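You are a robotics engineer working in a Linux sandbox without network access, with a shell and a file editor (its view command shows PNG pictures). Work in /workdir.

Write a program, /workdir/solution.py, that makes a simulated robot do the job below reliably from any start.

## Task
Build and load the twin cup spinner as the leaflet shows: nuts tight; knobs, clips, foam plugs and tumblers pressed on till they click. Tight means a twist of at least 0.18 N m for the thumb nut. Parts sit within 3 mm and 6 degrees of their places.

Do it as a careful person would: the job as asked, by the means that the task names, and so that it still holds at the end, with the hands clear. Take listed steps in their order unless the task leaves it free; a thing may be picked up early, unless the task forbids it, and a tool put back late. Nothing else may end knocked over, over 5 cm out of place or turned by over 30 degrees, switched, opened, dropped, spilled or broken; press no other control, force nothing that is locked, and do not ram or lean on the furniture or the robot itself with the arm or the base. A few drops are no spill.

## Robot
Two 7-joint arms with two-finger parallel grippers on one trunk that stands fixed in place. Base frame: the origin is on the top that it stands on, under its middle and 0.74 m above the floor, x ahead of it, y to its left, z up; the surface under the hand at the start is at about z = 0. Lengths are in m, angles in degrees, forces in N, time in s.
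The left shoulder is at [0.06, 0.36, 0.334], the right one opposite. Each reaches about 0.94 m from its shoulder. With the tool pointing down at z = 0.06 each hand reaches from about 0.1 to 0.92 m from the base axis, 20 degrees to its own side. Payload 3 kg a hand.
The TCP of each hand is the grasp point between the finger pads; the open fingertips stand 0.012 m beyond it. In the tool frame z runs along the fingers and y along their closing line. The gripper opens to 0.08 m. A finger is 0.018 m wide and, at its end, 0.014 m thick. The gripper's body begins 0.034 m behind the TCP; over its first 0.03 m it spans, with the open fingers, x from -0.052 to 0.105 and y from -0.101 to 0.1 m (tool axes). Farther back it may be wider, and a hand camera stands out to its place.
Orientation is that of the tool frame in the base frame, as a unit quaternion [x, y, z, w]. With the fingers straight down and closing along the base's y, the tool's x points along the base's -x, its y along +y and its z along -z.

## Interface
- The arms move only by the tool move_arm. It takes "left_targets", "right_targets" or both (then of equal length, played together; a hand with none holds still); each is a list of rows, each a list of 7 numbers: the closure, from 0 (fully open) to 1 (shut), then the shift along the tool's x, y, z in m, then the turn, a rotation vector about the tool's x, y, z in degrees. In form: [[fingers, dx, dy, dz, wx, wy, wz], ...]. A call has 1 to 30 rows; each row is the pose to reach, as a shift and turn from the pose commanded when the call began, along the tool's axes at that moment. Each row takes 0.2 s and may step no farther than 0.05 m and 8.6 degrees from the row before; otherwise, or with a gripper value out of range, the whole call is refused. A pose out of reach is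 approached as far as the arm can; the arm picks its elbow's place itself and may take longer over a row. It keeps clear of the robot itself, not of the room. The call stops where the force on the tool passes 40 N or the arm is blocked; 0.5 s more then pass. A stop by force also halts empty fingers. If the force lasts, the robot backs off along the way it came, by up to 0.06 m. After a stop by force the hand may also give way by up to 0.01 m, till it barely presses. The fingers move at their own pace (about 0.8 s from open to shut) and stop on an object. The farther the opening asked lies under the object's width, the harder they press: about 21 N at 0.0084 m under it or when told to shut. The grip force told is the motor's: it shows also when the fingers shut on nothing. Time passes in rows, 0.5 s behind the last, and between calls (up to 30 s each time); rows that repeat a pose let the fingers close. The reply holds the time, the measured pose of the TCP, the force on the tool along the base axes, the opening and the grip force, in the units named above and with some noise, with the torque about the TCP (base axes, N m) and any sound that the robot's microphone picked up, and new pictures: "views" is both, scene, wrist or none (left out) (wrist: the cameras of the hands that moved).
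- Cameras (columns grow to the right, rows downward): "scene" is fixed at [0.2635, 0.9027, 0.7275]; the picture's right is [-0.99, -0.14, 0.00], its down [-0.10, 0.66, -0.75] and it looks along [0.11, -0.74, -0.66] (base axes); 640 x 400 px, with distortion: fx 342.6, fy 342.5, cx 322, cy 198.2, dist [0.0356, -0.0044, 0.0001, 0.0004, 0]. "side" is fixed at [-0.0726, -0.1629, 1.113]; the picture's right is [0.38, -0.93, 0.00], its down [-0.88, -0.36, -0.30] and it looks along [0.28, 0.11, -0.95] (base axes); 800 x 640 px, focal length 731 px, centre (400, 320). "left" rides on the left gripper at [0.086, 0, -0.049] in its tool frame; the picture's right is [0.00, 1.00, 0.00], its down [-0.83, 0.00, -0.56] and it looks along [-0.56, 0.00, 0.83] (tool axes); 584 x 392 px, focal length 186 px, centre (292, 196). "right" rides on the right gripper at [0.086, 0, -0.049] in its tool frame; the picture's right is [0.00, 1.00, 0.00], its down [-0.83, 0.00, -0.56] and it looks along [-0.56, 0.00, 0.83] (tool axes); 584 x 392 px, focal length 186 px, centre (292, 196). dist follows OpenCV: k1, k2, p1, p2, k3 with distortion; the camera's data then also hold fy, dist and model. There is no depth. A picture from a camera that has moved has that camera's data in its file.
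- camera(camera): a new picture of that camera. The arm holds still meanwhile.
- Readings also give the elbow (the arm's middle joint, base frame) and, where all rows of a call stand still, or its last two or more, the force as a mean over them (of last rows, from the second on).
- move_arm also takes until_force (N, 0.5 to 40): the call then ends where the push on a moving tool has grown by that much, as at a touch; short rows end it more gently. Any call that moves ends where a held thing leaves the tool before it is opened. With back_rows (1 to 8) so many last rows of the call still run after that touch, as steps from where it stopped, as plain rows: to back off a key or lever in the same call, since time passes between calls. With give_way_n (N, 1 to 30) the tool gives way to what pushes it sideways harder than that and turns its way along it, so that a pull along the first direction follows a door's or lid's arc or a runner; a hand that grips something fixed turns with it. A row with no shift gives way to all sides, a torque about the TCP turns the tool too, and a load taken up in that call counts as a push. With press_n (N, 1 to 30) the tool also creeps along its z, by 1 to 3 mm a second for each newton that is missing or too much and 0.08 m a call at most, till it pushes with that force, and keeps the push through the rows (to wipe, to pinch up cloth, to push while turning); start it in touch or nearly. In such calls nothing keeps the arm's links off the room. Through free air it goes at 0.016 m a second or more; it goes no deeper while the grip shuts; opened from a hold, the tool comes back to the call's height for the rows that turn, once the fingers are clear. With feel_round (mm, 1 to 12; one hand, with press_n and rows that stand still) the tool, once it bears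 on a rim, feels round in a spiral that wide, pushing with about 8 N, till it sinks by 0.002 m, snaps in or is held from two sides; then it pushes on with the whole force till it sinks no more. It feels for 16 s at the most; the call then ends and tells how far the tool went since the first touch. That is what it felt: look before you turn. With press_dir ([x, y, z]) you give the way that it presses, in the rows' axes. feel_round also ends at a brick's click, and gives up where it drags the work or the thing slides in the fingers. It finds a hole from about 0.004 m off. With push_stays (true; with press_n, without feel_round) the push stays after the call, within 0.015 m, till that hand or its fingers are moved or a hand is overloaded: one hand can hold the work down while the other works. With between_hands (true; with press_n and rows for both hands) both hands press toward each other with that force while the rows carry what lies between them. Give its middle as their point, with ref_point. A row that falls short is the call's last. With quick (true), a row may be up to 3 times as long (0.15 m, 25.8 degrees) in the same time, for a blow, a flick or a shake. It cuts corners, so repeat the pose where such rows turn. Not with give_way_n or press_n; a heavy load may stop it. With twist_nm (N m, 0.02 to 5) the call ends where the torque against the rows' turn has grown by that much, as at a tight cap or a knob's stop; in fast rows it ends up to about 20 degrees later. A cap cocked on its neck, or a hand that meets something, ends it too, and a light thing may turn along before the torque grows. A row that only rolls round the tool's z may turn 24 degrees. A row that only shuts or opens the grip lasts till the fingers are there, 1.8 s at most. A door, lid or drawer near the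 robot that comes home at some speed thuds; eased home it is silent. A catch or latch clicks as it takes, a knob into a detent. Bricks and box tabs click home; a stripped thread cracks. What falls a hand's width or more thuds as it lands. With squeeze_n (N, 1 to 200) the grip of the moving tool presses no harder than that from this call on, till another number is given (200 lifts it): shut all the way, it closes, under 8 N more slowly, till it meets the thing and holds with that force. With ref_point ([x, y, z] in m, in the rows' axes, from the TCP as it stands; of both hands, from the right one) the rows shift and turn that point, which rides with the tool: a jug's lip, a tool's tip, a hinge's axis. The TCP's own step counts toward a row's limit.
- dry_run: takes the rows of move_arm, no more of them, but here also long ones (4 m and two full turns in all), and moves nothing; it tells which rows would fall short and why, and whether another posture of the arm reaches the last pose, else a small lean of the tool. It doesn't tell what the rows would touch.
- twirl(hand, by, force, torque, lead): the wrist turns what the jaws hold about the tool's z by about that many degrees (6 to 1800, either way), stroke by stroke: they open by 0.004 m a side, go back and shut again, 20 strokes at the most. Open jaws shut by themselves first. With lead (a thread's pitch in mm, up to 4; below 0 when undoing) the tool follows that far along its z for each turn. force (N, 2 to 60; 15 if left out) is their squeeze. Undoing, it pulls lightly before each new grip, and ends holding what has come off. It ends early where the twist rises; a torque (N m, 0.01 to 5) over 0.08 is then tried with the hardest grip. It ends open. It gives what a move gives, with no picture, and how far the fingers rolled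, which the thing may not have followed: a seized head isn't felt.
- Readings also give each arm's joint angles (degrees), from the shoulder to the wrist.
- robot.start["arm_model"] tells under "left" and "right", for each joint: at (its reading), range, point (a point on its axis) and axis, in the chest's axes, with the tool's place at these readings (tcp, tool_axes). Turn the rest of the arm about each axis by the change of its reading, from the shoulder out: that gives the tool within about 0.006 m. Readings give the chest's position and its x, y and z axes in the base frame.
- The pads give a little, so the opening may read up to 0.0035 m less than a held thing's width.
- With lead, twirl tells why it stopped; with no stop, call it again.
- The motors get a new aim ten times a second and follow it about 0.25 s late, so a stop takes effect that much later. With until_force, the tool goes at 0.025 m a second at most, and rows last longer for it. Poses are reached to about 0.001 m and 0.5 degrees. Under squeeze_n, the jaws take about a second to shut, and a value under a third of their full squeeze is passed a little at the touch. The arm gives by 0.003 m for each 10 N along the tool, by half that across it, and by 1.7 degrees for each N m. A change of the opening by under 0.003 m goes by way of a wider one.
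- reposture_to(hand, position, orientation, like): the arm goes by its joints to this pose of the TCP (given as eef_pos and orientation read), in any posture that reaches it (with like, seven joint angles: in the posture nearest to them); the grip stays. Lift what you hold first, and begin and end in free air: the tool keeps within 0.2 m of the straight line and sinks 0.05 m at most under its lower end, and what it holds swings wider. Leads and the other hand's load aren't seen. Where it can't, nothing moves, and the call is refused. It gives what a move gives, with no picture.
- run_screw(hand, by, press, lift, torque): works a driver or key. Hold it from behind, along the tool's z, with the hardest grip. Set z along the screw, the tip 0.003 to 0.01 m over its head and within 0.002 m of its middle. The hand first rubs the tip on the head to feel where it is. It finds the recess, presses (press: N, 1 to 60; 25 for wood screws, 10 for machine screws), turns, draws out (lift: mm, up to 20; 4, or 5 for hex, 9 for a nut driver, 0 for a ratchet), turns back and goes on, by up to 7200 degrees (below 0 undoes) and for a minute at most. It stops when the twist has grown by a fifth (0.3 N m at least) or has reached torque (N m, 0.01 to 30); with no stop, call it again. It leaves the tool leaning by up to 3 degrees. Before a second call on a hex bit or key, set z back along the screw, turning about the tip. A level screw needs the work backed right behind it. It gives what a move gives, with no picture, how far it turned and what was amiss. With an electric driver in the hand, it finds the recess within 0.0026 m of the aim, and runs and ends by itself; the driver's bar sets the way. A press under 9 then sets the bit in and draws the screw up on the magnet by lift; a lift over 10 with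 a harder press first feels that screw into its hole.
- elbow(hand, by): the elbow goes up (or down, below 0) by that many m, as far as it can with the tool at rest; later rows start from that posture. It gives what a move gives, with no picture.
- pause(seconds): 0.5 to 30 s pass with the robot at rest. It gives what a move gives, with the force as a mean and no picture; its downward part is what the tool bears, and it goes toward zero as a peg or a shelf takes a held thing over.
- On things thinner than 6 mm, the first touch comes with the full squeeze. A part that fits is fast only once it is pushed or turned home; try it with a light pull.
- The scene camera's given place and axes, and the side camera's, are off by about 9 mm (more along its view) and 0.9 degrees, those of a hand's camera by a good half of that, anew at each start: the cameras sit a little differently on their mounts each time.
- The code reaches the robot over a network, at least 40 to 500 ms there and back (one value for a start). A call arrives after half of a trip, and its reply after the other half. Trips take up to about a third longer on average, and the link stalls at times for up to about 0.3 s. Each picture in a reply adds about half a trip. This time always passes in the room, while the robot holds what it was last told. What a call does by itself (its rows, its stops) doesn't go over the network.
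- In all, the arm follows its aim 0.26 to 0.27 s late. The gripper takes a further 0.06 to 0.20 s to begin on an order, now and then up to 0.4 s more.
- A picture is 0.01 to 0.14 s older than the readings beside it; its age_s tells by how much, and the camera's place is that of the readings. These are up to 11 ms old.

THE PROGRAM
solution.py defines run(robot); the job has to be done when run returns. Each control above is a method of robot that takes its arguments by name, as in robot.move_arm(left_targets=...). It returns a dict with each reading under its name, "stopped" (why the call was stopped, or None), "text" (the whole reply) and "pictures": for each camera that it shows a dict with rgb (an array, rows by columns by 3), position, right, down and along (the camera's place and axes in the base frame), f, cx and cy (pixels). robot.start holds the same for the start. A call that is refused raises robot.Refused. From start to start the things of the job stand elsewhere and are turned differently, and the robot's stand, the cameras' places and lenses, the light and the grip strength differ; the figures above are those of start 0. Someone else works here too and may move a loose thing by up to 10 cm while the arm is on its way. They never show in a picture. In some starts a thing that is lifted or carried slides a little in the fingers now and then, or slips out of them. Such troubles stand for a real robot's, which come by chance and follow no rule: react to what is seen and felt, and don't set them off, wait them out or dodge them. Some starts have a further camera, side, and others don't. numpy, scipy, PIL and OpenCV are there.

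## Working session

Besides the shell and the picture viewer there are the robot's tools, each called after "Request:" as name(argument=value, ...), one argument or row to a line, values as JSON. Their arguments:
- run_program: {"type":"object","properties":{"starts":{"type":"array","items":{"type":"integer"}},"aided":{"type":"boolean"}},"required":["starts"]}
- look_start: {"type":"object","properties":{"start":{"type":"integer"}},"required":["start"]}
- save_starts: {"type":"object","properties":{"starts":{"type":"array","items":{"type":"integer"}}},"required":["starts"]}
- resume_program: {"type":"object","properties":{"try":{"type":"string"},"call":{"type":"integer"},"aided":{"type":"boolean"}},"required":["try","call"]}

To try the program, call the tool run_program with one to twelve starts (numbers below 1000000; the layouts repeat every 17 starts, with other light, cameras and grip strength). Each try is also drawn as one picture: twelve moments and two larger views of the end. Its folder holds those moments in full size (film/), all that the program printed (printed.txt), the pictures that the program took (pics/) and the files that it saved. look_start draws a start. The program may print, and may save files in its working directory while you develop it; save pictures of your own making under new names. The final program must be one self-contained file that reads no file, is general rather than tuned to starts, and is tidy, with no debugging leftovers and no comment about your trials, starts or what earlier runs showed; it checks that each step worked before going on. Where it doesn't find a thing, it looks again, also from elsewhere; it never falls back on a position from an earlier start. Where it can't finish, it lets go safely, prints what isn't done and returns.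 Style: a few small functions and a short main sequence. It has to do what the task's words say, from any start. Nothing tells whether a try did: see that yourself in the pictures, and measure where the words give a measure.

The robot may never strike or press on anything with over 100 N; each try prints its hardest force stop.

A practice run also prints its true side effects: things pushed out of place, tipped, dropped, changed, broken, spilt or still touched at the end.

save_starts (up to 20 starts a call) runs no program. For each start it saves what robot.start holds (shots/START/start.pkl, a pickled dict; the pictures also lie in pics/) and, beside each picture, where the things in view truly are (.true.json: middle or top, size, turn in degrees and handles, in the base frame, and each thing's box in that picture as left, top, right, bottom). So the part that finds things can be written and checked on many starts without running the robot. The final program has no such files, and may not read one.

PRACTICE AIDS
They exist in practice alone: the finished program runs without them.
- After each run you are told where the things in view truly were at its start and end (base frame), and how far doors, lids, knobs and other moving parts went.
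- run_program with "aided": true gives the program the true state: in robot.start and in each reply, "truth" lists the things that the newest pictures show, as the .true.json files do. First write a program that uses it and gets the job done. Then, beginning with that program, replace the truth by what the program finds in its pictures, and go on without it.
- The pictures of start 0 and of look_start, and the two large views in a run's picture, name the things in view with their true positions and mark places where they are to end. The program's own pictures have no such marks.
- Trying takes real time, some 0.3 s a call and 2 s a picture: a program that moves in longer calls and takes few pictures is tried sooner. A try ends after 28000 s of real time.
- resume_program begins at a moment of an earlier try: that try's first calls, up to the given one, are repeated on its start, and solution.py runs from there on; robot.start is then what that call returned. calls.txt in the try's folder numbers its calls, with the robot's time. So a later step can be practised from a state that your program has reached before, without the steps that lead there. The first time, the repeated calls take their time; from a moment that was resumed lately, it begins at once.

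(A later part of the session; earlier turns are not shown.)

```bash
cd /workdir; cat src/60_plan.py src/70_survey.py
```

```text
# ---------------------------------------------------------------- planning a move

SET_DOWN = 8 * Z


class Way:
    """Tool poses from free air down to a part or its place, the posture to start in, and the fingers' opening."""

    def __init__(self, site, k, arm, cost, posture):
        self.part, self.grasp, self.path, self.gap = site.part, site.holds[site.groups[k]], site.paths[k], site.gaps[k]
        self.arm, self.cost, self.posture, self.entry = arm, cost, posture, site.entry
        self.place = site.seats[k] @ inv(self.grasp.tool)


def lifts(cell, tools, part, lowest):
    """How far to rise from these poses so that hand and load pass over whatever stands near."""
    near = [thing for thing in cell.parts if thing.pose is not None and thing is not part
            and norm((thing.centre - tools[:, :3, 3].mean(0))[:2]) < 260]
    ceiling = max([apply(thing.pose, thing.shape.corners)[:, 2].max() for thing in near] + [20]) + 25
    return np.maximum(ceiling - np.minimum(apply(tools, hand_points(40)[::12])[..., 2].min(1), lowest), 55)


def hand_costs(cell, paths, gaps, part):
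    """What it costs to bring the hand along each path, for want of room; infinite if there is too little."""
    flat = [thing for thing in cell.obstacles(part) if thing.name in ('bench', 'plate')]
    others = [thing for thing in cell.obstacles(part) if thing not in flat]
    costs = np.full(len(paths), np.inf)
    for gap in set(gaps):
        live = np.flatnonzero((gaps == gap) & (paths[:, -1, 2, 2] < 0.05) & (abs(paths[:, -1, 2, 1]) < 0.5))
        for stride, steps in ((9, [-1]), (1, [-1]), (2, range(1, paths.shape[1] - 1))):
            for chunk in np.array_split(live, len(live) * len(steps) // (60 * stride) + 1) if len(live) else ():
                points = apply(paths[chunk][:, steps], hand_points(gap)[::stride]).reshape(len(chunk), -1, 3)
                room = clearance(points, others)
                cost = np.where((room > 1.5) & (clearance(points, flat) > 1.5), 4 * np.maximum(10 - room, 0), np.inf)
                costs[chunk] = cost if stride == 9 else np.maximum(costs[chunk], cost)
            live = live[np.isfinite(costs[live])]
    return costs


def usable_grasps(part, holds=None):
    """Of these grasps, or of those that suit how the part lies, the ones that touch it with the pads alone."""
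    return [grasp for grasp in holds or (part.toppled and part.kind.spares) or part.kind.grasps
            if part.shape.distance(apply(grasp.tool, hand_points(grasp.width + 5))).min() > 1.8]


def rocked(seat, grasp, part):
    """The tool's pose for letting go of a part; if it is low and the hand would lie too flat, it is left to rock down."""
    lean = np.degrees(np.arctan2(-seat[2, 0], -seat[2, 2]))
    if -48 < lean < 21 or apply(seat @ inv(grasp.tool), part.shape.corners)[:, 2].max() > 45:
        return seat
    tipped = turn_about(seat[:3, 3] * (1, 1, 0), np.clip(lean - np.clip(lean, -48, 21), -19, 19) * seat[:3, 1]) @ seat
    heights = apply(np.array([seat, tipped]) @ inv(grasp.tool), part.shape.skin)[..., 2].min(1)
    return raised(tipped, heights[0] - heights[1])


class Site:
    """The paths by which a hand gets at a part in some pose: down, then against the entry, then round by a sweep."""

    def __init__(self, cell, part, holds, place, entry=0 * Z, sweep=0):
        seats = (place @ part.kind.turns @ np.array([grasp.tool for grasp in holds])[:, None]).reshape(-1, 4, 4)
        self.part, self.holds, self.seats, self.entry, self.known = part, holds, seats, entry, {}
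        self.groups = np.repeat(np.arange(len(holds)), len(part.kind.turns))
        if entry is SET_DOWN:
            seats = np.array([rocked(seat, holds[k], part) for seat, k in zip(seats, self.groups)])
        entries = pose(entry) @ seats
        heights = lifts(cell, entries, part, apply(pose(entry) @ place, part.shape.skin)[:, 2].min())
        stops = [raised(entries, height) for height in (heights, (heights + 22) / 2, 22, 0)]
        stops += [pose(entry / 2) @ seats, seats] if entry.any() else []
        stops += [turn_about(place[:3, 3], -turn * Z) @ seats for turn in np.linspace(0, sweep, 5)[1:] if sweep]
        self.paths, self.gaps = np.stack(stops, 1), np.array([grasp.width + 7.0 for grasp in holds])[self.groups]
        self.costs = hand_costs(cell, self.paths, self.gaps, part)
        if not entry.any():
            roomy = np.flatnonzero(np.isfinite(self.costs))
            roomy = roomy[hand_costs(cell, self.paths[roomy], self.gaps[roomy] + 9, part) < self.costs[roomy] + 12]
            self.gaps[roomy] += 9
            self.costs[roomy] -= 12
        self.costs += np.array([grasp.cost / 2 for grasp in holds])[self.groups]
        self.open = set(self.groups[np.isfinite(self.costs)])

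    def ways(self, arm, wanted=None):
        """An arm's ways along the open paths, with any grasp or with the wanted ones."""
        key = (arm, *sorted(wanted or self.open))
            live = np.flatnonzero(np.isfinite(self.costs) & np.isin(self.groups, key[1:]))
            paths, costs = self.paths[live], self.costs[live]
            for tool in arm.failures:
                apart = (inv(tool) @ paths[:, 3] - np.eye(4))[:, :3] / (0.6, 0.6, 0.6, 30)
                costs += 70 * np.exp(-(apart ** 2).sum((1, 2)))
            costs, postures, which = arm.ways(paths, costs, self.groups[live])
            self.known[key] = [Way(self, k, arm, cost, posture) for k, cost, posture in zip(live[which], costs, postures)]

    def best_way(self, arms):
        ways = [way for arm in arms for way in self.ways(arm)]
        return min(ways, key=lambda way: way.cost + distance_in_joints(way.posture, way.arm.posture), default=None)


def plan_move(cell, source, target):
    """The cheapest move from one site to another by either arm: its cost and its two ways, which may be None."""
    best, shared = (np.inf, None, None), source.open & target.open
    for arm in sorted(cell.arms, key=lambda arm: abs(norm((target.paths[0, -1, :3, 3] - arm.points[1])[:2]) - 480)):
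        takes = source.ways(arm, shared) if shared and best[0] > 80 else []
        puts = target.ways(arm, {source.holds.index(way.grasp) for way in takes}) if takes else []
        if puts:
            first, last = (np.array([way.posture for way in ways]) for ways in (takes, puts))
            costs = np.array([[a.cost + b.cost if a.grasp is b.grasp else np.inf for b in puts] for a in takes])
            costs += distance_in_joints(first[:, None], last) + 0.3 * distance_in_joints(first, arm.posture)[:, None]
            i, j = np.unravel_index(costs.argmin(), costs.shape)
            best = min(best, (costs[i, j], takes[i], puts[j]), key=lambda move: move[0])
    return best


def bench_places(cell, part, near, rest):
    """Poses in which a part could rest so on a free spot of the bench, first those near a point."""
    spots = np.array(list(itertools.product(range(180, 620, 30), range(-900, 700, 30), [0.0])))
    others, outline = [thing for thing in cell.obstacles(part) if thing.name != 'bench'], apply(rest, part.shape.corners)
    room = clearance(spots[:, None] + 3 * Z, others, norm(np.ptp(outline, axis=0)[:2]) / 2)
    cramped = np.maximum(330 - cdist(spots, [arm.points[1] * (1, 1, 0) for arm in cell.arms]).min(1), 0)
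    taken = []
    for spot in spots[room > 12][np.argsort((norm(spots - near, axis=1) - 8 * room + 3 * cramped)[room > 12])]:
        if len(taken) < 8 and all(norm(spot - other) > 110 for other in taken):
            taken.append(spot)
    return [pose(spot, yaw * Z) @ pose(-outline.mean(0) * (1, 1, 0)) @ rest for spot in taken
            for yaw in range(0, 360 // (part.kind.folds if abs(rest[2, 2]) > 0.9 else 1), 45)]


def rim_places(cell, part, near):
    """Poses in which a collar arm lies on the bench with its shank on the plate's rim, where it rolls onto a flat."""
    places = [cell.plate.pose @ axes_pose(point * (1, 1, 0), np.cross(tangent, Z), Z) @ pose(turn=yaw * Z)
              @ pose((74, 0, 14.75), -1.4 * Y) for point, tangent in zip(RIM, RIM_TANGENTS)
              for yaw in (0, -30, 30)]
    points, taken = apply(np.array(places), part.shape.skin), []
    room = clearance(points, [thing for thing in cell.standing(part) if thing is not cell.plate])
    room[clearance(points + 3 * Z, [cell.plate]) < 2.5] = 0
    for k in np.argsort(norm(points.mean(1) - near, axis=1) - 8 * room):
        if room[k] > 6 and all(abs(points[k] - points[other]).max() > 50 for other in taken):
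            taken.append(k)
    return [places[k] for k in taken]


def free_places(cell, part, near):
    """For each way of putting a part aside, the best first, its poses at the free places."""
    if isinstance(part.kind, ArmKind):
        return [rim_places(cell, part, near), bench_places(cell, part, near, part.kind.rests[1])]
    return [bench_places(cell, part, near, rest) for rest in part.kind.rests]


def awry(cell, part, place):
    """By how many quarter turns a part must be righted; one for a collar arm that may have rolled."""
    if not isinstance(part.kind, ArmKind):
        return int(place[2, 2] < 0.85) + int(place[2, 2] < -0.4)
    shank, collar = apply(inv(cell.plate.pose) @ place, np.array([(-81, 0, 0), (14.5, 0, 0)]))
    on_rack = abs(shank[2] - RACK_HEIGHT) < 4 and abs(collar[2] - RACK_HEIGHT) < 4
    return int(not on_rack and not (abs(PLATE.distance(shank) - 6) < 0.7 and abs(collar[2] - 15) < 1))


def holds_for(part, holds, place):
    """Those grasps in which the hand stays above the bench when it puts the part down so."""
    return [grasp for grasp in holds if any(
        apply(rocked(place @ turn @ grasp.tool, grasp, part), hand_points(grasp.width + 7))[:, 2].min() > 1.5
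        for turn in part.kind.turns[::(part.kind.folds + 1) // 2])]


def set_asides(cell, part, holds, lie, accept):
    """Moves that take a part from where it lies to such free places as are acceptable."""
    source = Site(cell, part, holds, lie)
    holds = [holds[k] for k in source.open] if source.best_way(cell.arms) else []
    for places in free_places(cell, part, lie[:3, 3]) if holds else ():
        places = [place for place in places if accept(place)]
        fitting = places and holds_for(part, holds, places[0])
        source = fitting and Site(cell, part, fitting, lie)
        for place in places if source and source.best_way(cell.arms) else ():
            yield plan_move(cell, source, Site(cell, part, fitting, place, SET_DOWN))


def cheapest(moves, enough):
    """The cheapest of some moves; the search ends early, and the longer it lasts the less it asks."""
    best = (np.inf, None, None)
    for count, move in enumerate(moves):
        best = min(best, move, key=lambda move: move[0])
        if best[0] < enough + 15 * count:
            break
    return best


def rightings(cell, part, holds, lie):
    """Moves that put a part that lies awry down in a better way."""
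    return set_asides(cell, part, holds, lie, lambda place: awry(cell, part, place) < awry(cell, part, lie))


def shiftings(cell, part, holds):
    """Moves that take a part that lies awry to a free place where it can be righted."""
    for move in set_asides(cell, part, holds, part.pose, lambda place: awry(cell, part, place)):
        if move[1] and cheapest(itertools.islice(rightings(cell, part, holds, move[2].place), 20), 500)[1]:
            yield move


def relays(cell, source, target, direct):
    """First moves to free places from where a part gets to its place, if that may beat the direct move."""
    part, ideal = source.part, target.best_way(cell.arms)
    worthwhile = ideal and (not direct[1] or direct[2].cost > ideal.cost + 50) and source.best_way(cell.arms)
    for place in free_places(cell, part, (part.centre + target.seats[0, :3, 3]) / 2)[0] if worthwhile else ():
        relay = Site(cell, part, source.holds, place)
        later = plan_move(cell, relay, target)[0] if source.open & relay.open else np.inf
        if later < direct[0]:
            cost, first, second = plan_move(cell, source, Site(cell, part, source.holds, place, SET_DOWN))
            yield later + 0.3 * cost, first, second


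def removals(cell, part, point):
    """Moves that take a loose part away from a point."""
    return set_asides(cell, part, usable_grasps(part), part.pose, lambda place: norm(place[:3, 3] - point) > 200
                      and awry(cell, part, place) <= awry(cell, part, part.pose))


def clearings(cell, point, *but):
    """Moves that take a loose part away from near a point."""
    loose = [part for part in cell.parts if part.place is None and part not in but]
    for part in sorted(loose, key=lambda part: norm(part.centre - point) - part.shape.size[2]):
        if norm(part.centre - point) < 170:
            yield from removals(cell, part, point)


def plan_strokes(cell, nut, seat):
    """The way to a nut that best combines room for the arm with a wide sweep for the hand, and that sweep; or None."""
    holds = [Grasp(pose(turn=turn * Z) @ grasp.tool, grasp.width, grasp.cost)
             for grasp in usable_grasps(nut) for turn in (0, 7.5)]
    best = (np.inf, None, None)
    for sweep, handicap in ((75, 0), (60, 25), (45, 55), (30, 100), (22, 135), (15, 180)):
        if handicap < best[0]:
            way = Site(cell, nut, holds, seat, NUT_TRAVEL * Z, sweep).best_way(cell.arms)
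            best = min(best, (way.cost + handicap, way, sweep), key=lambda entry: entry[0]) if way else best
    return best[1:]


# ---------------------------------------------------------------- looking round

AROUND = [(0, 0, 270, 0, 0), (-110, 50, 250, -20, 0), (70, -100, 250, 0, -20), (70, 110, 250, 0, 20),
          (-80, -110, 270, 0, 0), (150, 0, 290, 30, 0), (0, 200, 300, 0, 30), (0, -200, 300, 0, -30)]


def look(arm):
    return Picture(arm, arm.cell.robot.camera(camera=arm.name)['pictures'][arm.name])


def view(arms, eye, target):
    """A picture of a target from this eye, by whichever of the arms gets there best; None if none does."""
    sight = unit(target - eye)
    camera = axes_pose(eye, unit(np.cross(sight, Y + 0.01)), sight)
    tools = np.array([camera @ pose(turn=roll * Z) @ inv(pose(CAMERA[:3, 3], -22 * Y)) for roll in range(0, 360, 20)])
    options = [(arm, *arm.best_posture(tools)) for arm in arms if not arm.load]
    for arm, _, posture, tool in sorted(options, key=lambda o: o[1] + distance_in_joints(o[0].other.posture, o[0].other.home)):
        if posture is not None:
            try:
                arm.go(posture, tool)
                return look(arm)
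            except Trouble as trouble:
                print('Looking from elsewhere:', trouble)
    return None


def views(arms, centre, stations, count):
    """So many pictures from stations round a centre, each given by the eye's offset and the target's."""
    pictures = (view(arms, centre + station[:3], centre + (*station[3:], 0)) for station in np.array(stations, float))
    found = list(itertools.islice(filter(None, pictures), count))
    if not found:
        raise Trouble('no camera gets there')
    return found


def block(name, x, y, top):
    return Thing(name, Shape(Solid(x, y, (0, top))), pose())


def edge_response(pictures, lines, along):
    """How plainly each line (a row of points on the bench) shows as an edge."""
    total, count, points = 0, 20, lines.reshape(-1, 3)
    for picture in pictures:
        seen = picture.shows(points) & (norm(points - picture.camera[:3, 3], axis=1) < 850)
        pixels = picture.project(points)
        response = -(picture.sample(picture.grain, pixels) * facing(unit(picture.project(points + along) - pixels))).real
        total, count = (a + b.reshape(len(lines), -1).sum(1) for a, b in ((total, response * seen), (count, seen)))
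    return total / count


def find_walls(cell, pictures):
    """Takes a wall to stand behind the bench's far edge and beside its right one; near by, where no edge shows."""
    middle = cell.plate.pose[:3, 3] * (1, 1, 0)
    for name, outward, along, span, offsets in (('back', X, Y, (220, 700), np.r_[-600:-230:15, 230:600:15]),
                                                ('side', -Y, X, (430, 800), np.r_[-300:330:15])):
        distances = np.arange(*span, 2.0)
        response = edge_response(pictures, middle + distances[:, None, None] * outward + offsets[:, None] * along, along)
        distance = distances[response.argmax()] if response.max() > 0.15 else span[0]
        cell.room[name] = Thing('wall', WALL, axes_pose(middle + distance * outward, outward, Z))


def find_plate(cell):
    """Looks the bench over from high up and returns the pictures once they show the plate."""
    pictures = []
    for x, y in ((330, 0), (330, 300), (480, -150)):
        for arm, side in zip(cell.arms, (100, -330)):
            pictures += filter(None, [view([arm], np.array([x, y + side, 420.0]), np.array([x + 20, y + side, 0.0]))])
        found = search(PLATE, Overhead(pictures, (0, -900), (800, 700), 6), [], least=0.2) if pictures else []
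        if found:
            cell.plate.pose = found[0].pose
            return pictures
    raise Trouble('the plate was not found')


def calibrate(cell, pictures):
    """Finds the cameras' mounts and the plate's pose together, and settles which end of the plate is which."""
    trials = []
    for start in (cell.plate.pose, cell.plate.pose @ pose(turn=180 * Z)):
        cell.plate.pose = start
        for arm in cell.arms:
            arm.mount = CAMERA
        found = fit(cell.plate, pictures, (8, 8, 0, 0, 0, 4), reaches=(10, 7, 5, 3, 2, 1.5, 1.5), calibrate=cell.arms)
        trials.append((found, cell.plate.pose, [arm.mount for arm in cell.arms]))
    found, cell.plate.pose, mounts = max(trials, key=lambda trial: trial[0])
    for arm, mount in zip(cell.arms, mounts):
        arm.mount = mount
    if found < 0.3:
        raise Trouble('the plate does not match its model')


def find_leaflet(cell, pictures):
    middle, rests = cell.plate.pose[:2, 3], [pose(turn=yaw * Z) @ LEAN for yaw in (-4, 0, 4)]
    found = search(LEAFLET, Overhead(pictures, middle + (0, -300), middle + (400, 300), 5), [cell.plate], 1, rests, 0)
    if not found:
        raise Trouble('the leaflet was not found')
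    cell.room['leaflet'] = Thing('leaflet', LEAFLET_STAND, found[0].pose)


def find_parts(cell, overheads):
    """Looks in views from above for the parts that are astray, standing as they come."""
    for name in SEARCH_ORDER:
        kind, wanted = KINDS[name], [part for part in cell.parts if part.astray and part.name == name]
        known, found, span = cell.standing(), [], 0 if kind.folds == ROUND else 360 // kind.folds
        for overhead in overheads if wanted else ():
            found += search(kind.shape, overhead, known + found, len(wanted), kind.rests[:1], span, 0.6 * kind.likeness)
            if sum(match.score > 0.8 * kind.likeness for match in found) >= len(wanted):
                overheads = sorted(overheads, key=lambda other: other is not overhead)
                break
        for part, match in zip(wanted, sorted(found, key=lambda match: -match.score)):
            part.pose, part.astray = match.pose, False


def scan_sides(cell, shift=0):
    """Views from above of the bench on either side of the plate."""
    overheads = []
    for side in (1, -1):
        centre = np.array([360 + shift, cell.plate.pose[1, 3] + 370 * side, 0])
        stations = np.array([(0, -170, 265, 0, -40), (-20, -20, 335, 0, 0), (-130, 30, 290, -140, 0),
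                             (90, 50, 280, 60, 0), (190, -30, 290, 190, 0), (-90, 60, 280, -70, 0)]) * (1, side, 1, 1, side)
        overheads.append(Overhead(views(cell.arms, centre, stations, 5), (40, centre[1] - 290), (740, centre[1] + 290)))
    return overheads


def survey(cell):
    """Finds the plate, the walls, the leaflet and all the parts."""
    cell.room = {'unseen': block('unseen', (100, 2000), 2000, 135), 'leaflet': block('leaflet', (400, 2000), 2000, 280),
                 'back': block('wall', (680, 2000), 2000, 2000), 'side': block('wall', 2000, (-2000, -530), 2000)}
    cell.choose_homes()
    pictures = find_plate(cell)
    x, y = cell.plate.pose[:2, 3]
    find_walls(cell, pictures)
    pictures += views(cell.arms, np.array([x, y, 0]), [(0, dy, 380, 0, -450) for dy in (-60, 40, -160, 140)], 1)
    find_walls(cell, pictures)
    cell.room['leaflet'] = block('leaflet', (x + 200, 2000), (y - 300, y + 300), 270)
    stations = np.array([(-30, 60, 260, 0, 0), (50, -100, 240, 0, 0), (-80, 200, 240, 0, 50), (0, 280, 260, 0, 60),
                         (-60, -40, 300, 0, 0), (40, 140, 300, 0, 0)])
    close = [picture for arm, side in zip(cell.arms, (1, -1))
             for picture in views([arm], np.array([x, y, 0]), stations * (1, side, 1, 1, side), 3)]
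    calibrate(cell, close)
    find_leaflet(cell, close)
    cell.parts = [Part(name) for name, _ in leaflet_steps()]
    for shift in (0, -50):
        overheads = scan_sides(cell, shift)
        pictures += [picture for overhead in overheads for picture in overhead.pictures]
        find_walls(cell, pictures)
        find_parts(cell, overheads + [Overhead(close, (60, y - 200), (740, y + 200))])
        if not any(part.astray for part in cell.parts):
            break
    else:
        raise Trouble('not found: ' + ', '.join(part.name for part in cell.parts if part.astray))
    first, second = (part.pose for part in cell.parts if 'arm' in part.name)
    cell.room['rack'] = Thing('rack', RACK, pose((second - first)[:3, 3] / 2 - first[2, 3] * Z) @ first)
    del cell.room['unseen']
    cell.choose_homes()


def guesses(part, overhead, known):
    """Poses that a stray part may be near, each with whether it would lie flat on the bench or the plate there."""
    kind, across = part.kind, unit(np.cross(part.pose[:3, np.argmax(part.shape.size)], Z + 0.01 * X))
    for rest, height in itertools.product(kind.rests[:2] if kind.ends_alike else kind.rests, (0, 7)):
        span = 0 if kind.folds == ROUND and abs(rest[2, 2]) > 0.9 else 360
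        for place in overhead.places(kind.shape, raised(rest, height), span, 5):
            if not overlap(Thing(part.name, kind.shape, raised(place, 4)), known):
                yield place, True
    for drop, tilt in itertools.product(range(-8, 90, 8), (0, -12, 12, -24, 24)):
        below = raised(turn_about(part.centre, tilt * across) @ part.pose, -drop)
        if apply(below, kind.shape.skin)[:, 2].min() > -5:
            places = overhead.places(kind.shape, pose(-below[:3, 3] * (1, 1, 0)) @ below, 0, 4)
            for place in [below] * (not tilt) + [place for place in places if norm((place - below)[:2, 3]) < 90][:1]:
                yield place, False


def find_stray(cell, part, overhead):
    """The likeness and the pose of the best match for a part that may lie in any way; plain poses are preferred."""
    known, matches = cell.standing(cell.room['rack']), [(0, None)]
    twins = [other for other in known if other.name == part.name]
    for place, flat in guesses(part, overhead, known):
        thing = Thing(part.name, part.shape, place)
        for play, handicap in ((ON_BENCH, 0), ((8, 8, 8, 0, 0, 8), 0.04), ((4, 4, 4, 8, 8, 4), 0.08))[not flat:]:
            fit(thing, overhead.pictures, play, known, (5, 3, 2))
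            score = likeness(thing, overhead.pictures, known) or 0
            if apply(thing.pose, part.shape.skin)[:, 2].min() > -3 and not overlap(thing, twins):
                matches.append((score - handicap, thing.pose))
            if score < 0.25 * part.kind.likeness:
                break
    return max(matches, key=lambda match: match[0])


def find_moved_plate(cell, overhead):
    """The likeness and the pose of the best match for the plate, which is taken not to have turned end for end."""
    for match in search(PLATE, overhead, []):
        half_turn = 180 * Z * (match.pose[:3, 0] @ cell.plate.pose[:3, 0] < 0)
        match.pose = match.pose @ pose(turn=half_turn)
        return fit(match, overhead.pictures, hiders=cell.plate.riders), match.pose
    return 0, None


def seek(cell, thing):
    """Finds a thing that has been moved or dropped: near where it last was, or else anywhere on the bench."""
    centre, plate = thing.centre * (1, 1, 0), thing is cell.plate
    cell.room['unseen'] = block('unseen', centre[0] + np.array([-200, 200]), centre[1] + np.array([-200, 200]), 135)
    try:
        for wide in (False, True):
            overheads = scan_sides(cell) if wide else [
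                Overhead(views(cell.arms, centre, AROUND, 4), centre[:2] - 280, centre[:2] + 280, 6 if plate else 3)]
            score, place = max((find_moved_plate(cell, overhead) if plate else find_stray(cell, thing, overhead)
                                for overhead in overheads), key=lambda match: match[0])
            if score > 0.55 * thing.kind.likeness:
                thing.pose, thing.astray, thing.maybe_reversed = place, False, thing.kind.ends_alike
                return
    finally:
        del cell.room['unseen']
    raise Trouble(f'the {thing.name} is lost')
```

```bash
cd /workdir; cat src/80_skills.py
```

```text
# ---------------------------------------------------------------- handling the parts

def misfit(part, first, second):
    """How far (mm) and by what angle two poses of a part differ; a round part's own turn doesn't count."""
    step = inv(first) @ second
    turn = np.degrees(np.arccos(min(step[2, 2], 1))) if part.kind.folds == ROUND else norm(turn_of(step))
    return np.array([norm(apply(step, part.shape.centre) - part.shape.centre), turn])


def others(cell, *but):
    return [part for part in cell.parts if part not in but and not part.astray]


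def refit(thing, picture, hiders, play):
    """Fits a thing anew and returns how well, and the fit. A small change is taken up by half, a large one if plain."""
    before, trials = thing.pose, []
    for reaches, handicap in (((3, 2, 1.5), 0), ((9, 6, 4, 2.5, 1.5), 0.04)):
        trials.append((fit(thing, [picture], play, hiders, reaches) - handicap, thing.pose))
        thing.pose = before
    found, seen = max(trials, key=lambda trial: trial[0])
    if found > 0.25:
        after = raised(seen, (before - seen)[2, 3])
        thing.pose = blend(before, after, 0.5 if (misfit(thing, before, after) < (2, 2)).all() else 1)
    return found, Thing(thing.name, thing.shape, seen)


def spot(cell, part, picture):
    """Fits a loose part anew, and marks it as astray if it doesn't show."""
    before, hiders = part.pose, others(cell, part)
    score = likeness(refit(part, picture, hiders, (8, 8, 0.7, 0, 0, 8))[1], [picture], hiders)
    if score is not None and score < 0.4 * part.kind.likeness:
        part.pose, part.astray = before, True
        raise Trouble(f'the {part.name} is not where it was')


def locate_plate(cell, picture):
    """Fits the plate anew, and marks it as astray if it doesn't show."""
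    before = cell.plate.pose
    if 0 < refit(cell.plate, picture, others(cell), (4, 4, 0.7, 0, 0, 2))[0] < 0.36:
        cell.plate.pose, cell.plate.astray = before, True
        raise Trouble('the plate is not where it was')


def imprint(picture, load):
    """The edges of a load that show plainly: their points in the tool's frame, and what to multiply the grain by."""
    seen = Thing(load.name, load.shape, load.pose)
    fit(seen, [picture], (1, 1, 1, 0, 0, 1), reaches=(4, 2))
    points, pixels, normals = picture.outline(seen.shape, seen.pose)
    pixels += picture.edge_offsets(pixels, normals, 2.5)[0][:, None] * normals
    local = apply(inv(picture.camera), points)
    local[:, :2] = (pixels - picture.middle) / picture.focal * local[:, 2:]
    plain = np.flatnonzero((picture.sample(picture.grain, pixels) * facing(normals)).real > 0.4)
    plain = plain[::len(plain) // 120 + 1]
    return apply(picture.arm.mount, local[plain]), facing(normals[plain])


def find_slide(picture, points, facings):
    """The slide in the fingers that best explains the picture; none unless one is plainly better than none."""
    def match(slides):
        pixels = picture.project(apply(picture.tool @ slides, points))
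        return (picture.sample(picture.grain, pixels) * facings).real.sum(-1) / (len(points) + 5)

    shifts = np.array([pose((x, 0, z)) for x in np.arange(-24, 24.1, 0.8) for z in np.arange(-4, 30, 0.8)])
    best, doubts = (match(np.eye(4)) + 0.15, np.eye(4)), shifts[:, :3, 3] @ picture.tool[:3, :3].T * (0.02, 0.02, 0.005)
    for pitch in np.arange(-18, 18.1, 0.75) if best[0] < 0.75 else ():
        scores = match(shifts @ pose(turn=pitch * Y)) - norm(doubts, axis=1) - 0.012 * abs(pitch)
        best = max(best, (scores.max(), shifts[scores.argmax()] @ pose(turn=pitch * Y)), key=lambda entry: entry[0])
    return best[1]


def check_hold(arm, picture):
    """Follows the load if it has slid in the fingers; if far, it has to be put down and taken anew."""
    if abs(arm.gap - arm.held_gap) > 4:
        raise Trouble(f'the {arm.load.name} has left the fingers')
    points, facings = arm.imprint
    slide = find_slide(picture, points, facings)
    arm.hold, arm.imprint = slide @ arm.hold, (apply(slide, points), facings)
    arm.load.pose = picture.tool @ arm.hold
    if norm(slide[:3, 3]) > 4 or norm(turn_of(slide)) > 4:
        arm.misses += 1
        raise Trouble(f'the {arm.load.name} has slid in the fingers')


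def approach(way):
    """Brings the hand to the start of a way, opened as far as needed if it is empty."""
    way.arm.attempts.append(way.path[3])
    if not way.arm.load:
        way.arm.jaws(way.gap)
    way.arm.go(way.posture, way.path[0])


def descend(arm, tool):
    """Goes on gently toward the work, noting the way back."""
    arm.trail.append(arm.pose)
    if not arm.slide(tool, until_force=4):
        raise Touch(f'the {arm.name} hand met something')


def back_out(arm):
    while arm.trail:
        arm.slide(arm.trail.pop())


def settle(arm, tool, direction):
    """Hops to and fro along a direction till the tool stands squarely on the line through this pose."""
    for _ in range(10):
        error = (tool - arm.pose)[:3, 3]
        along = error @ direction
        if norm(error - along * direction) < 0.5 and norm(turn_of(inv(arm.pose) @ tool)) < 0.5:
            return
        arm.checked(arm.play([pose((np.copysign(1.5, along) - along) * direction) @ tool]))


def push(arm, direction, force, seat, **options):
    """Presses along a direction till the tool sinks no more or is past its seat; tells whether a click was heard."""
    clicked = False
    for _ in range(12):
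        before = arm.pose
        rows = int(np.clip((seat - before)[:3, 3] @ direction / (0.4 * force), 0, 22)) + 6
        reply = arm.still(rows, press_n=force, press_dir=(direction @ before[:3, :3]).tolist(), **options)
        clicked |= bool(re.search('heard:.*(snap|click)', reply['text']))
        if reply['stopped'] or (arm.pose - before)[:3, 3] @ direction < 0.7 or (arm.pose - seat)[:3, 3] @ direction > 3:
            break
    return clicked


def close_on(way):
    """Shuts the fingers on a part, which they square up, and notes how they hold it."""
    arm, part = way.arm, way.part
    arm.checked(arm.jaws(0))
    if abs(arm.gap + 1 - way.grasp.width) > 3.5:
        arm.jaws(way.gap)
        part.astray = True
        raise Trouble(f'the fingers missed the {part.name}')
    slid = inv(arm.pose) @ part.pose @ way.grasp.tool
    arm.hold = pose(slid[:3, 3] * (1, 0, 1), turn_of(slid) * Y) @ inv(way.grasp.tool)
    arm.load, arm.held_gap, arm.misses = part, arm.gap, 0
    picture = look(arm)
    part.pose = picture.tool @ arm.hold
    arm.imprint = imprint(picture, part)


def grip(cell, way):
    """Gets hold of a loose part, steering by what the hand's camera shows."""
    arm, part = way.arm, way.part
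    part.pose = way.place
    approach(way)
    for height in (22, 0):
        spot(cell, part, look(arm))
        if (misfit(part, way.place, part.pose) > (6, 8)).any():
            raise Trouble(f'the {part.name} stands elsewhere')
        descend(arm, raised(part.pose @ way.grasp.tool, height))
    close_on(way)
    del arm.trail[1:]


def take(cell, way):
    grip(cell, way)
    back_out(way.arm)


def bring(cell, way, place=None):
    """Carries the load to where it meets its place on the plate, or else on the bench; returns the tool's seat."""
    arm = way.arm
    approach(way)
    for height in (22, 0, None):
        picture = look(arm)
        check_hold(arm, picture)
        if place is not None:
            locate_plate(cell, picture)
        seat = (way.path[-1] @ inv(way.grasp.tool) if place is None else cell.plate.pose @ place) @ inv(arm.hold)
        if norm((seat - way.path[-1])[:3, 3]) > 8 or norm(turn_of(inv(seat) @ way.path[-1])) > 6:
            raise Trouble(f'the way for the {way.part.name} has changed')
        if height is not None:
            descend(arm, raised(pose(way.entry) @ seat, height))
    return seat


def release(arm, gap):
    arm.checked(arm.jaws(gap))
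    arm.load.pose, arm.load = arm.pose @ arm.hold, None


def set_down(cell, way):
    """Lowers the load till the bench bears it, even if that is a little sooner than expected, and lets go."""
    arm = way.arm
    try:
        seat = bring(cell, way)
    except Touch:
        seat = way.path[-1]
        if (arm.pose - seat)[2, 3] > 35:
            raise
    push(arm, -Z, 3, raised(seat, -5))
    release(arm, way.gap)
    way.part.pose = pose((arm.pose - way.path[-1])[:3, 3] * (1, 1, 0)) @ way.place
    back_out(arm)


def carry(cell, cost, first, second):
    """Takes a part and sets it down, if a way for that was found."""
    if cost < np.inf:
        take(cell, first)
        set_down(cell, second)


def wriggle(arm, direction, force, seat):
    """Rolls a square shank that bears on its socket to and fro under a push, at several heights, till it slips in."""
    def left():
        return (seat - arm.pose)[:3, 3] @ direction

    face = left()
    for rise, roll in itertools.product((0, 1.4, -1.4), (3, -3)):
        if left() < max(face - 6, 10):
            return
        start = raised(pose(-(face + 4) * direction) @ seat, rise)
        arm.slide(start)
        settle(arm, start, direction)
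        push(arm, direction, force, seat)
        for _ in range(4):
            if left() > face - 6:
                tool = turn_about(arm.pose[:3, 3], roll * direction) @ arm.pose
                arm.play([tool] * 5, press_n=force, press_dir=(direction @ arm.pose[:3, :3]).tolist())


def press_home(arm, kind, direction, seat):
    """Presses the load in, lightly at first and feeling round if it bears on a rim; tells whether it got to its depth."""
    clicked, keyed = push(arm, direction, 4, seat), isinstance(kind, ArmKind)
    if keyed:
        wriggle(arm, direction, 5, seat)
    for force, feels in ((kind.force, False), (kind.force, True), (2 * kind.force, False))[:1 if keyed else 3]:
        if (seat - arm.pose)[:3, 3] @ direction > -3:
            clicked |= push(arm, direction, force, seat, **({'feel_round': 4} if feels else {}))
        if abs((seat - arm.pose)[:3, 3] @ direction) < (4.5 if clicked or keyed else 1.8) and clicked >= kind.clicks:
            return True
    return False


def enter(cell, part, place):
    """Notes that a part sits in a place on the plate."""
    part.place, part.pose = place, cell.plate.pose @ place
    cell.plate.riders.append(part)


def fasten(cell, way, place):
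    """Presses the load into its place on the plate and lets go once it sits there."""
    arm, part = way.arm, way.part
    if not press_home(arm, part.kind, -unit(way.entry), cell.plate.pose @ place @ inv(arm.hold)):
        arm.hold = arm.hold @ turn_about(part.shape.centre, 180 * Y * part.maybe_reversed)
        raise Trouble(f'the {part.name} did not go home')
    release(arm, way.gap)
    enter(cell, part, place)
    back_out(arm)


def mount(cell, way):
    """Brings the load to its place on the plate and fastens it."""
    place = inv(cell.plate.pose) @ way.place
    settle(way.arm, pose(way.entry) @ bring(cell, way, place), -unit(way.entry))
    way.arm.trail.append(way.arm.pose)
    fasten(cell, way, place)


def push_on(cell, way, short):
    """Grips a part that is short of its place by so much, and fastens it."""
    place = inv(cell.plate.pose) @ way.place
    approach(way)
    locate_plate(cell, look(way.arm))
    for shift in (way.entry, short * unit(way.entry)):
        way.part.pose = pose(shift) @ cell.plate.pose @ place
        descend(way.arm, way.part.pose @ way.grasp.tool)
    close_on(way)
    fasten(cell, way, place)


def seated(cell, part, picture):
    """Whether a picture shows a part in its place on the plate."""
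    locate_plate(cell, picture)
    seen, hiders = Thing(part.name, part.shape, part.pose), others(cell, part)
    fit(seen, [picture], (2, 2, 2, 2, 2, 2), hiders, (4, 3, 2))
    plain = (likeness(seen, [picture], hiders) or 0) > 0.5 * part.kind.likeness
    return plain and (misfit(part, part.pose, seen.pose) < (3, 5)).all()


def confirm(cell, part):
    """Returns a fitted part once it is seen in its place, if need be from elsewhere."""
    if seated(cell, part, look(min(cell.arms, key=lambda arm: norm(arm.pose[:3, 3] - part.centre)))):
        return part
    if any(seated(cell, part, picture) for picture in views(cell.arms, part.centre * (1, 1, 0), AROUND, 3)):
        return part
    cell.plate.riders.remove(part)
    part.place, part.astray = None, True
    raise Trouble(f'the {part.name} is not in its place')


def wind(start, sweep, step):
    """Tool poses that turn clockwise about the upright through the TCP."""
    return between(start, turn_about(start[:3, 3], -sweep * Z) @ start, 25, step)


def regrip(arm, start, gap):
    """Opens, swings back to the start of a stroke and shuts on the nut."""
    if arm.gap < gap - 2:
        arm.jaws(gap)
    back = between(arm.pose, start, 25, 8.3)
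    arm.checked(arm.play(back + [start], [arm.closure] * len(back) + [0.8]))
    if not 22 < arm.gap < 28:
        raise Trouble('the fingers missed the nut')


def stroke(arm, start, sweep, gap):
    """Turns the nut on and lets go; tells whether it began to bind."""
    turns = wind(start, sweep, 8.3)
    reply = arm.play(turns + turns[-1:], [arm.closure] * len(turns) + [1 - gap / OPEN], start, twist_nm=0.7 * TIGHT)
    if 'torque grew' in (reply['stopped'] or ''):
        return True
    arm.checked(reply)
    return False


def cinch(arm, start, sweep):
    """Turns the nut on in small steps; tells whether the wrist felt the twist asked for."""
    turns = [start] + wind(start, min(sweep, 40), 4.5)
    return any(arm.checked(arm.play([after], start=before)) and arm.read('torque')[2] > TIGHT
               for before, after in zip(turns, turns[1:]))


def tighten(cell, nut):
    """Runs a nut down its stud, stroke by stroke, till it is tight; now and then the arm takes up its posture anew."""
    way, sweep = plan_strokes(cell, nut, pose(-NUT_TRAVEL * Z) @ nut.pose)
    if not way:
        carry(cell, *cheapest(clearings(cell, nut.centre), 150))
        raise Trouble('no hand had room to turn the nut')
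    arm, grip, binds = way.arm, inv(cell.plate.pose) @ way.place @ way.grasp.tool, False
    for count in range(int(600 * NUT_TRAVEL / sweep)):
        if count % 12 == 0:
            arm.jaws(way.gap)
            back_out(arm)
            approach(way)
            locate_plate(cell, look(arm))
            start = cell.plate.pose @ grip
            descend(arm, start)
        regrip(arm, start, way.gap)
        if binds and cinch(arm, start, sweep):
            nut.place, nut.pose = pose(-NUT_TRAVEL * Z) @ nut.place, way.place
            return
        binds = not binds and stroke(arm, start, sweep, way.gap)
    raise Trouble('the nut does not get tight')


def hand_space():
    """Points in the plate's frame that hand and wrist take up in the usual grasps, grasp by grasp and lane by lane."""
    points = np.vstack([hand_points(40)[::9], cylinder(58, (-250, -130)).skin(45)])
    usual = [(-170, 30, -36, yaw) for yaw in (25, -10, -45)] + [(-15, 62, 15, 0), (100, 26, 15, 0), (230, 68, 45, 0)]
    usual += [(x, 50, 45, 0) for x in (-15, 40)]
    tools = [pose((x, 60 * side, z), side * yaw * Z) @ pose(turn=tilt * Y) @ axes_pose(0 * Z, -np.sign(tilt) * X, -Z)
             for x, z, tilt, yaw in usual for side in (-1, 1)]
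    return apply(np.array(tools), points)


HAND_SPACE = hand_space()


def crowding(cell, origin, place):
    """How much room the hands would lack with the plate at a place, with a cost for its way there."""
    fixed = [thing for thing in cell.obstacles(cell.plate, *cell.parts) if thing.name != 'bench']
    staying = [part for part in cell.parts if part.name not in ('motor', 'bridge', 'nut')]
    points = apply(place, HAND_SPACE)
    lacks = np.maximum(np.r_[25 - clearance(points, fixed), 8 - clearance(points[:6], staying)], 0)
    return lacks @ lacks / 20 + (misfit(cell.plate, origin, place) ** 2) @ (0.012, 0.3)


def plate_fits(cell, place):
    return clearance(apply(place, RIM)[None], cell.standing(cell.plate))[0] > 5


def drags(cell, target):
    """For each stud, the drag that brings the plate nearest to a target: its cost, the way to the stud and the goal."""
    def remaining(place):
        return misfit(cell.plate, place, target) @ (1, 8)

    for stud in STUDS:
        goals = [cell.plate.pose @ pose(shift) @ turn_about(stud, np.degrees(np.cross(stud, shift) / (RUB ** 2 + stud @ stud)))
                 for shift in np.array(list(itertools.product(range(-36, 37, 6), range(-72, 73, 6), [0.0])))]
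        goals = (goal for goal in sorted(goals, key=remaining) if remaining(goal) < remaining(cell.plate.pose) - 5)
        for goal in itertools.islice((goal for goal in goals if plate_fits(cell, goal)), 0, 60, 12):
            ahead = unit(apply(inv(cell.plate.pose) @ goal, stud)[0] - stud)
            holds = [grasp for yaw in (0, 45, 90, -45) for rise, pitches in ((22, (-15, 0, 15)), (25, (-30, 30)))
                     for grasp in grasps([stud + rise * Z], 6, spin(Z, yaw) @ ahead, pitches, cost=abs(yaw) / 3)]
            cost, way, _ = plan_move(cell, *(Site(cell, cell.plate, holds, place) for place in (cell.plate.pose, goal)))
            if way:
                yield cost + 3 * remaining(goal), way, goal
                break


def drag_plate(cell, way, goal):
    """Takes a little of the plate's weight by a stud, draws it over the bench and finds it anew."""
    arm = way.arm
    approach(way)
    locate_plate(cell, look(arm))
    descend(arm, cell.plate.pose @ way.grasp.tool)
    arm.checked(arm.jaws(0))
    before = arm.pose
    if arm.gap > 3:
        arm.play(between(before, raised(goal @ way.grasp.tool, 2), 5, 2)[:30], until_force=25)
    arm.jaws(way.gap)
    shift = pose((arm.pose - before)[:3, 3] * (1, 1, 0))
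    cell.plate.pose, cell.plate.astray, arm.trail = shift @ cell.plate.pose, True, [shift @ arm.trail[0]]
    back_out(arm)
    seek(cell, cell.plate)


def make_room(cell, origin):
    """Slides the bare plate a little, held by a stud, if it lies too near a base or the leaflet."""
    places = [origin @ pose((dx, dy, 0), yaw * Z)
              for dx, dy, yaw in itertools.product(range(-45, 46, 15), range(-60, 61, 12), range(-12, 13, 3))]
    target = min((place for place in places if plate_fits(cell, place)), key=lambda place: crowding(cell, origin, place),
                 default=origin)
    for _ in range(8):
        needed = crowding(cell, origin, cell.plate.pose) > crowding(cell, origin, target) + 20
        best = min(drags(cell, target) if needed else (), key=lambda drag: drag[0], default=None)
        if not best:
            return
        drag_plate(cell, *best[1:])
```

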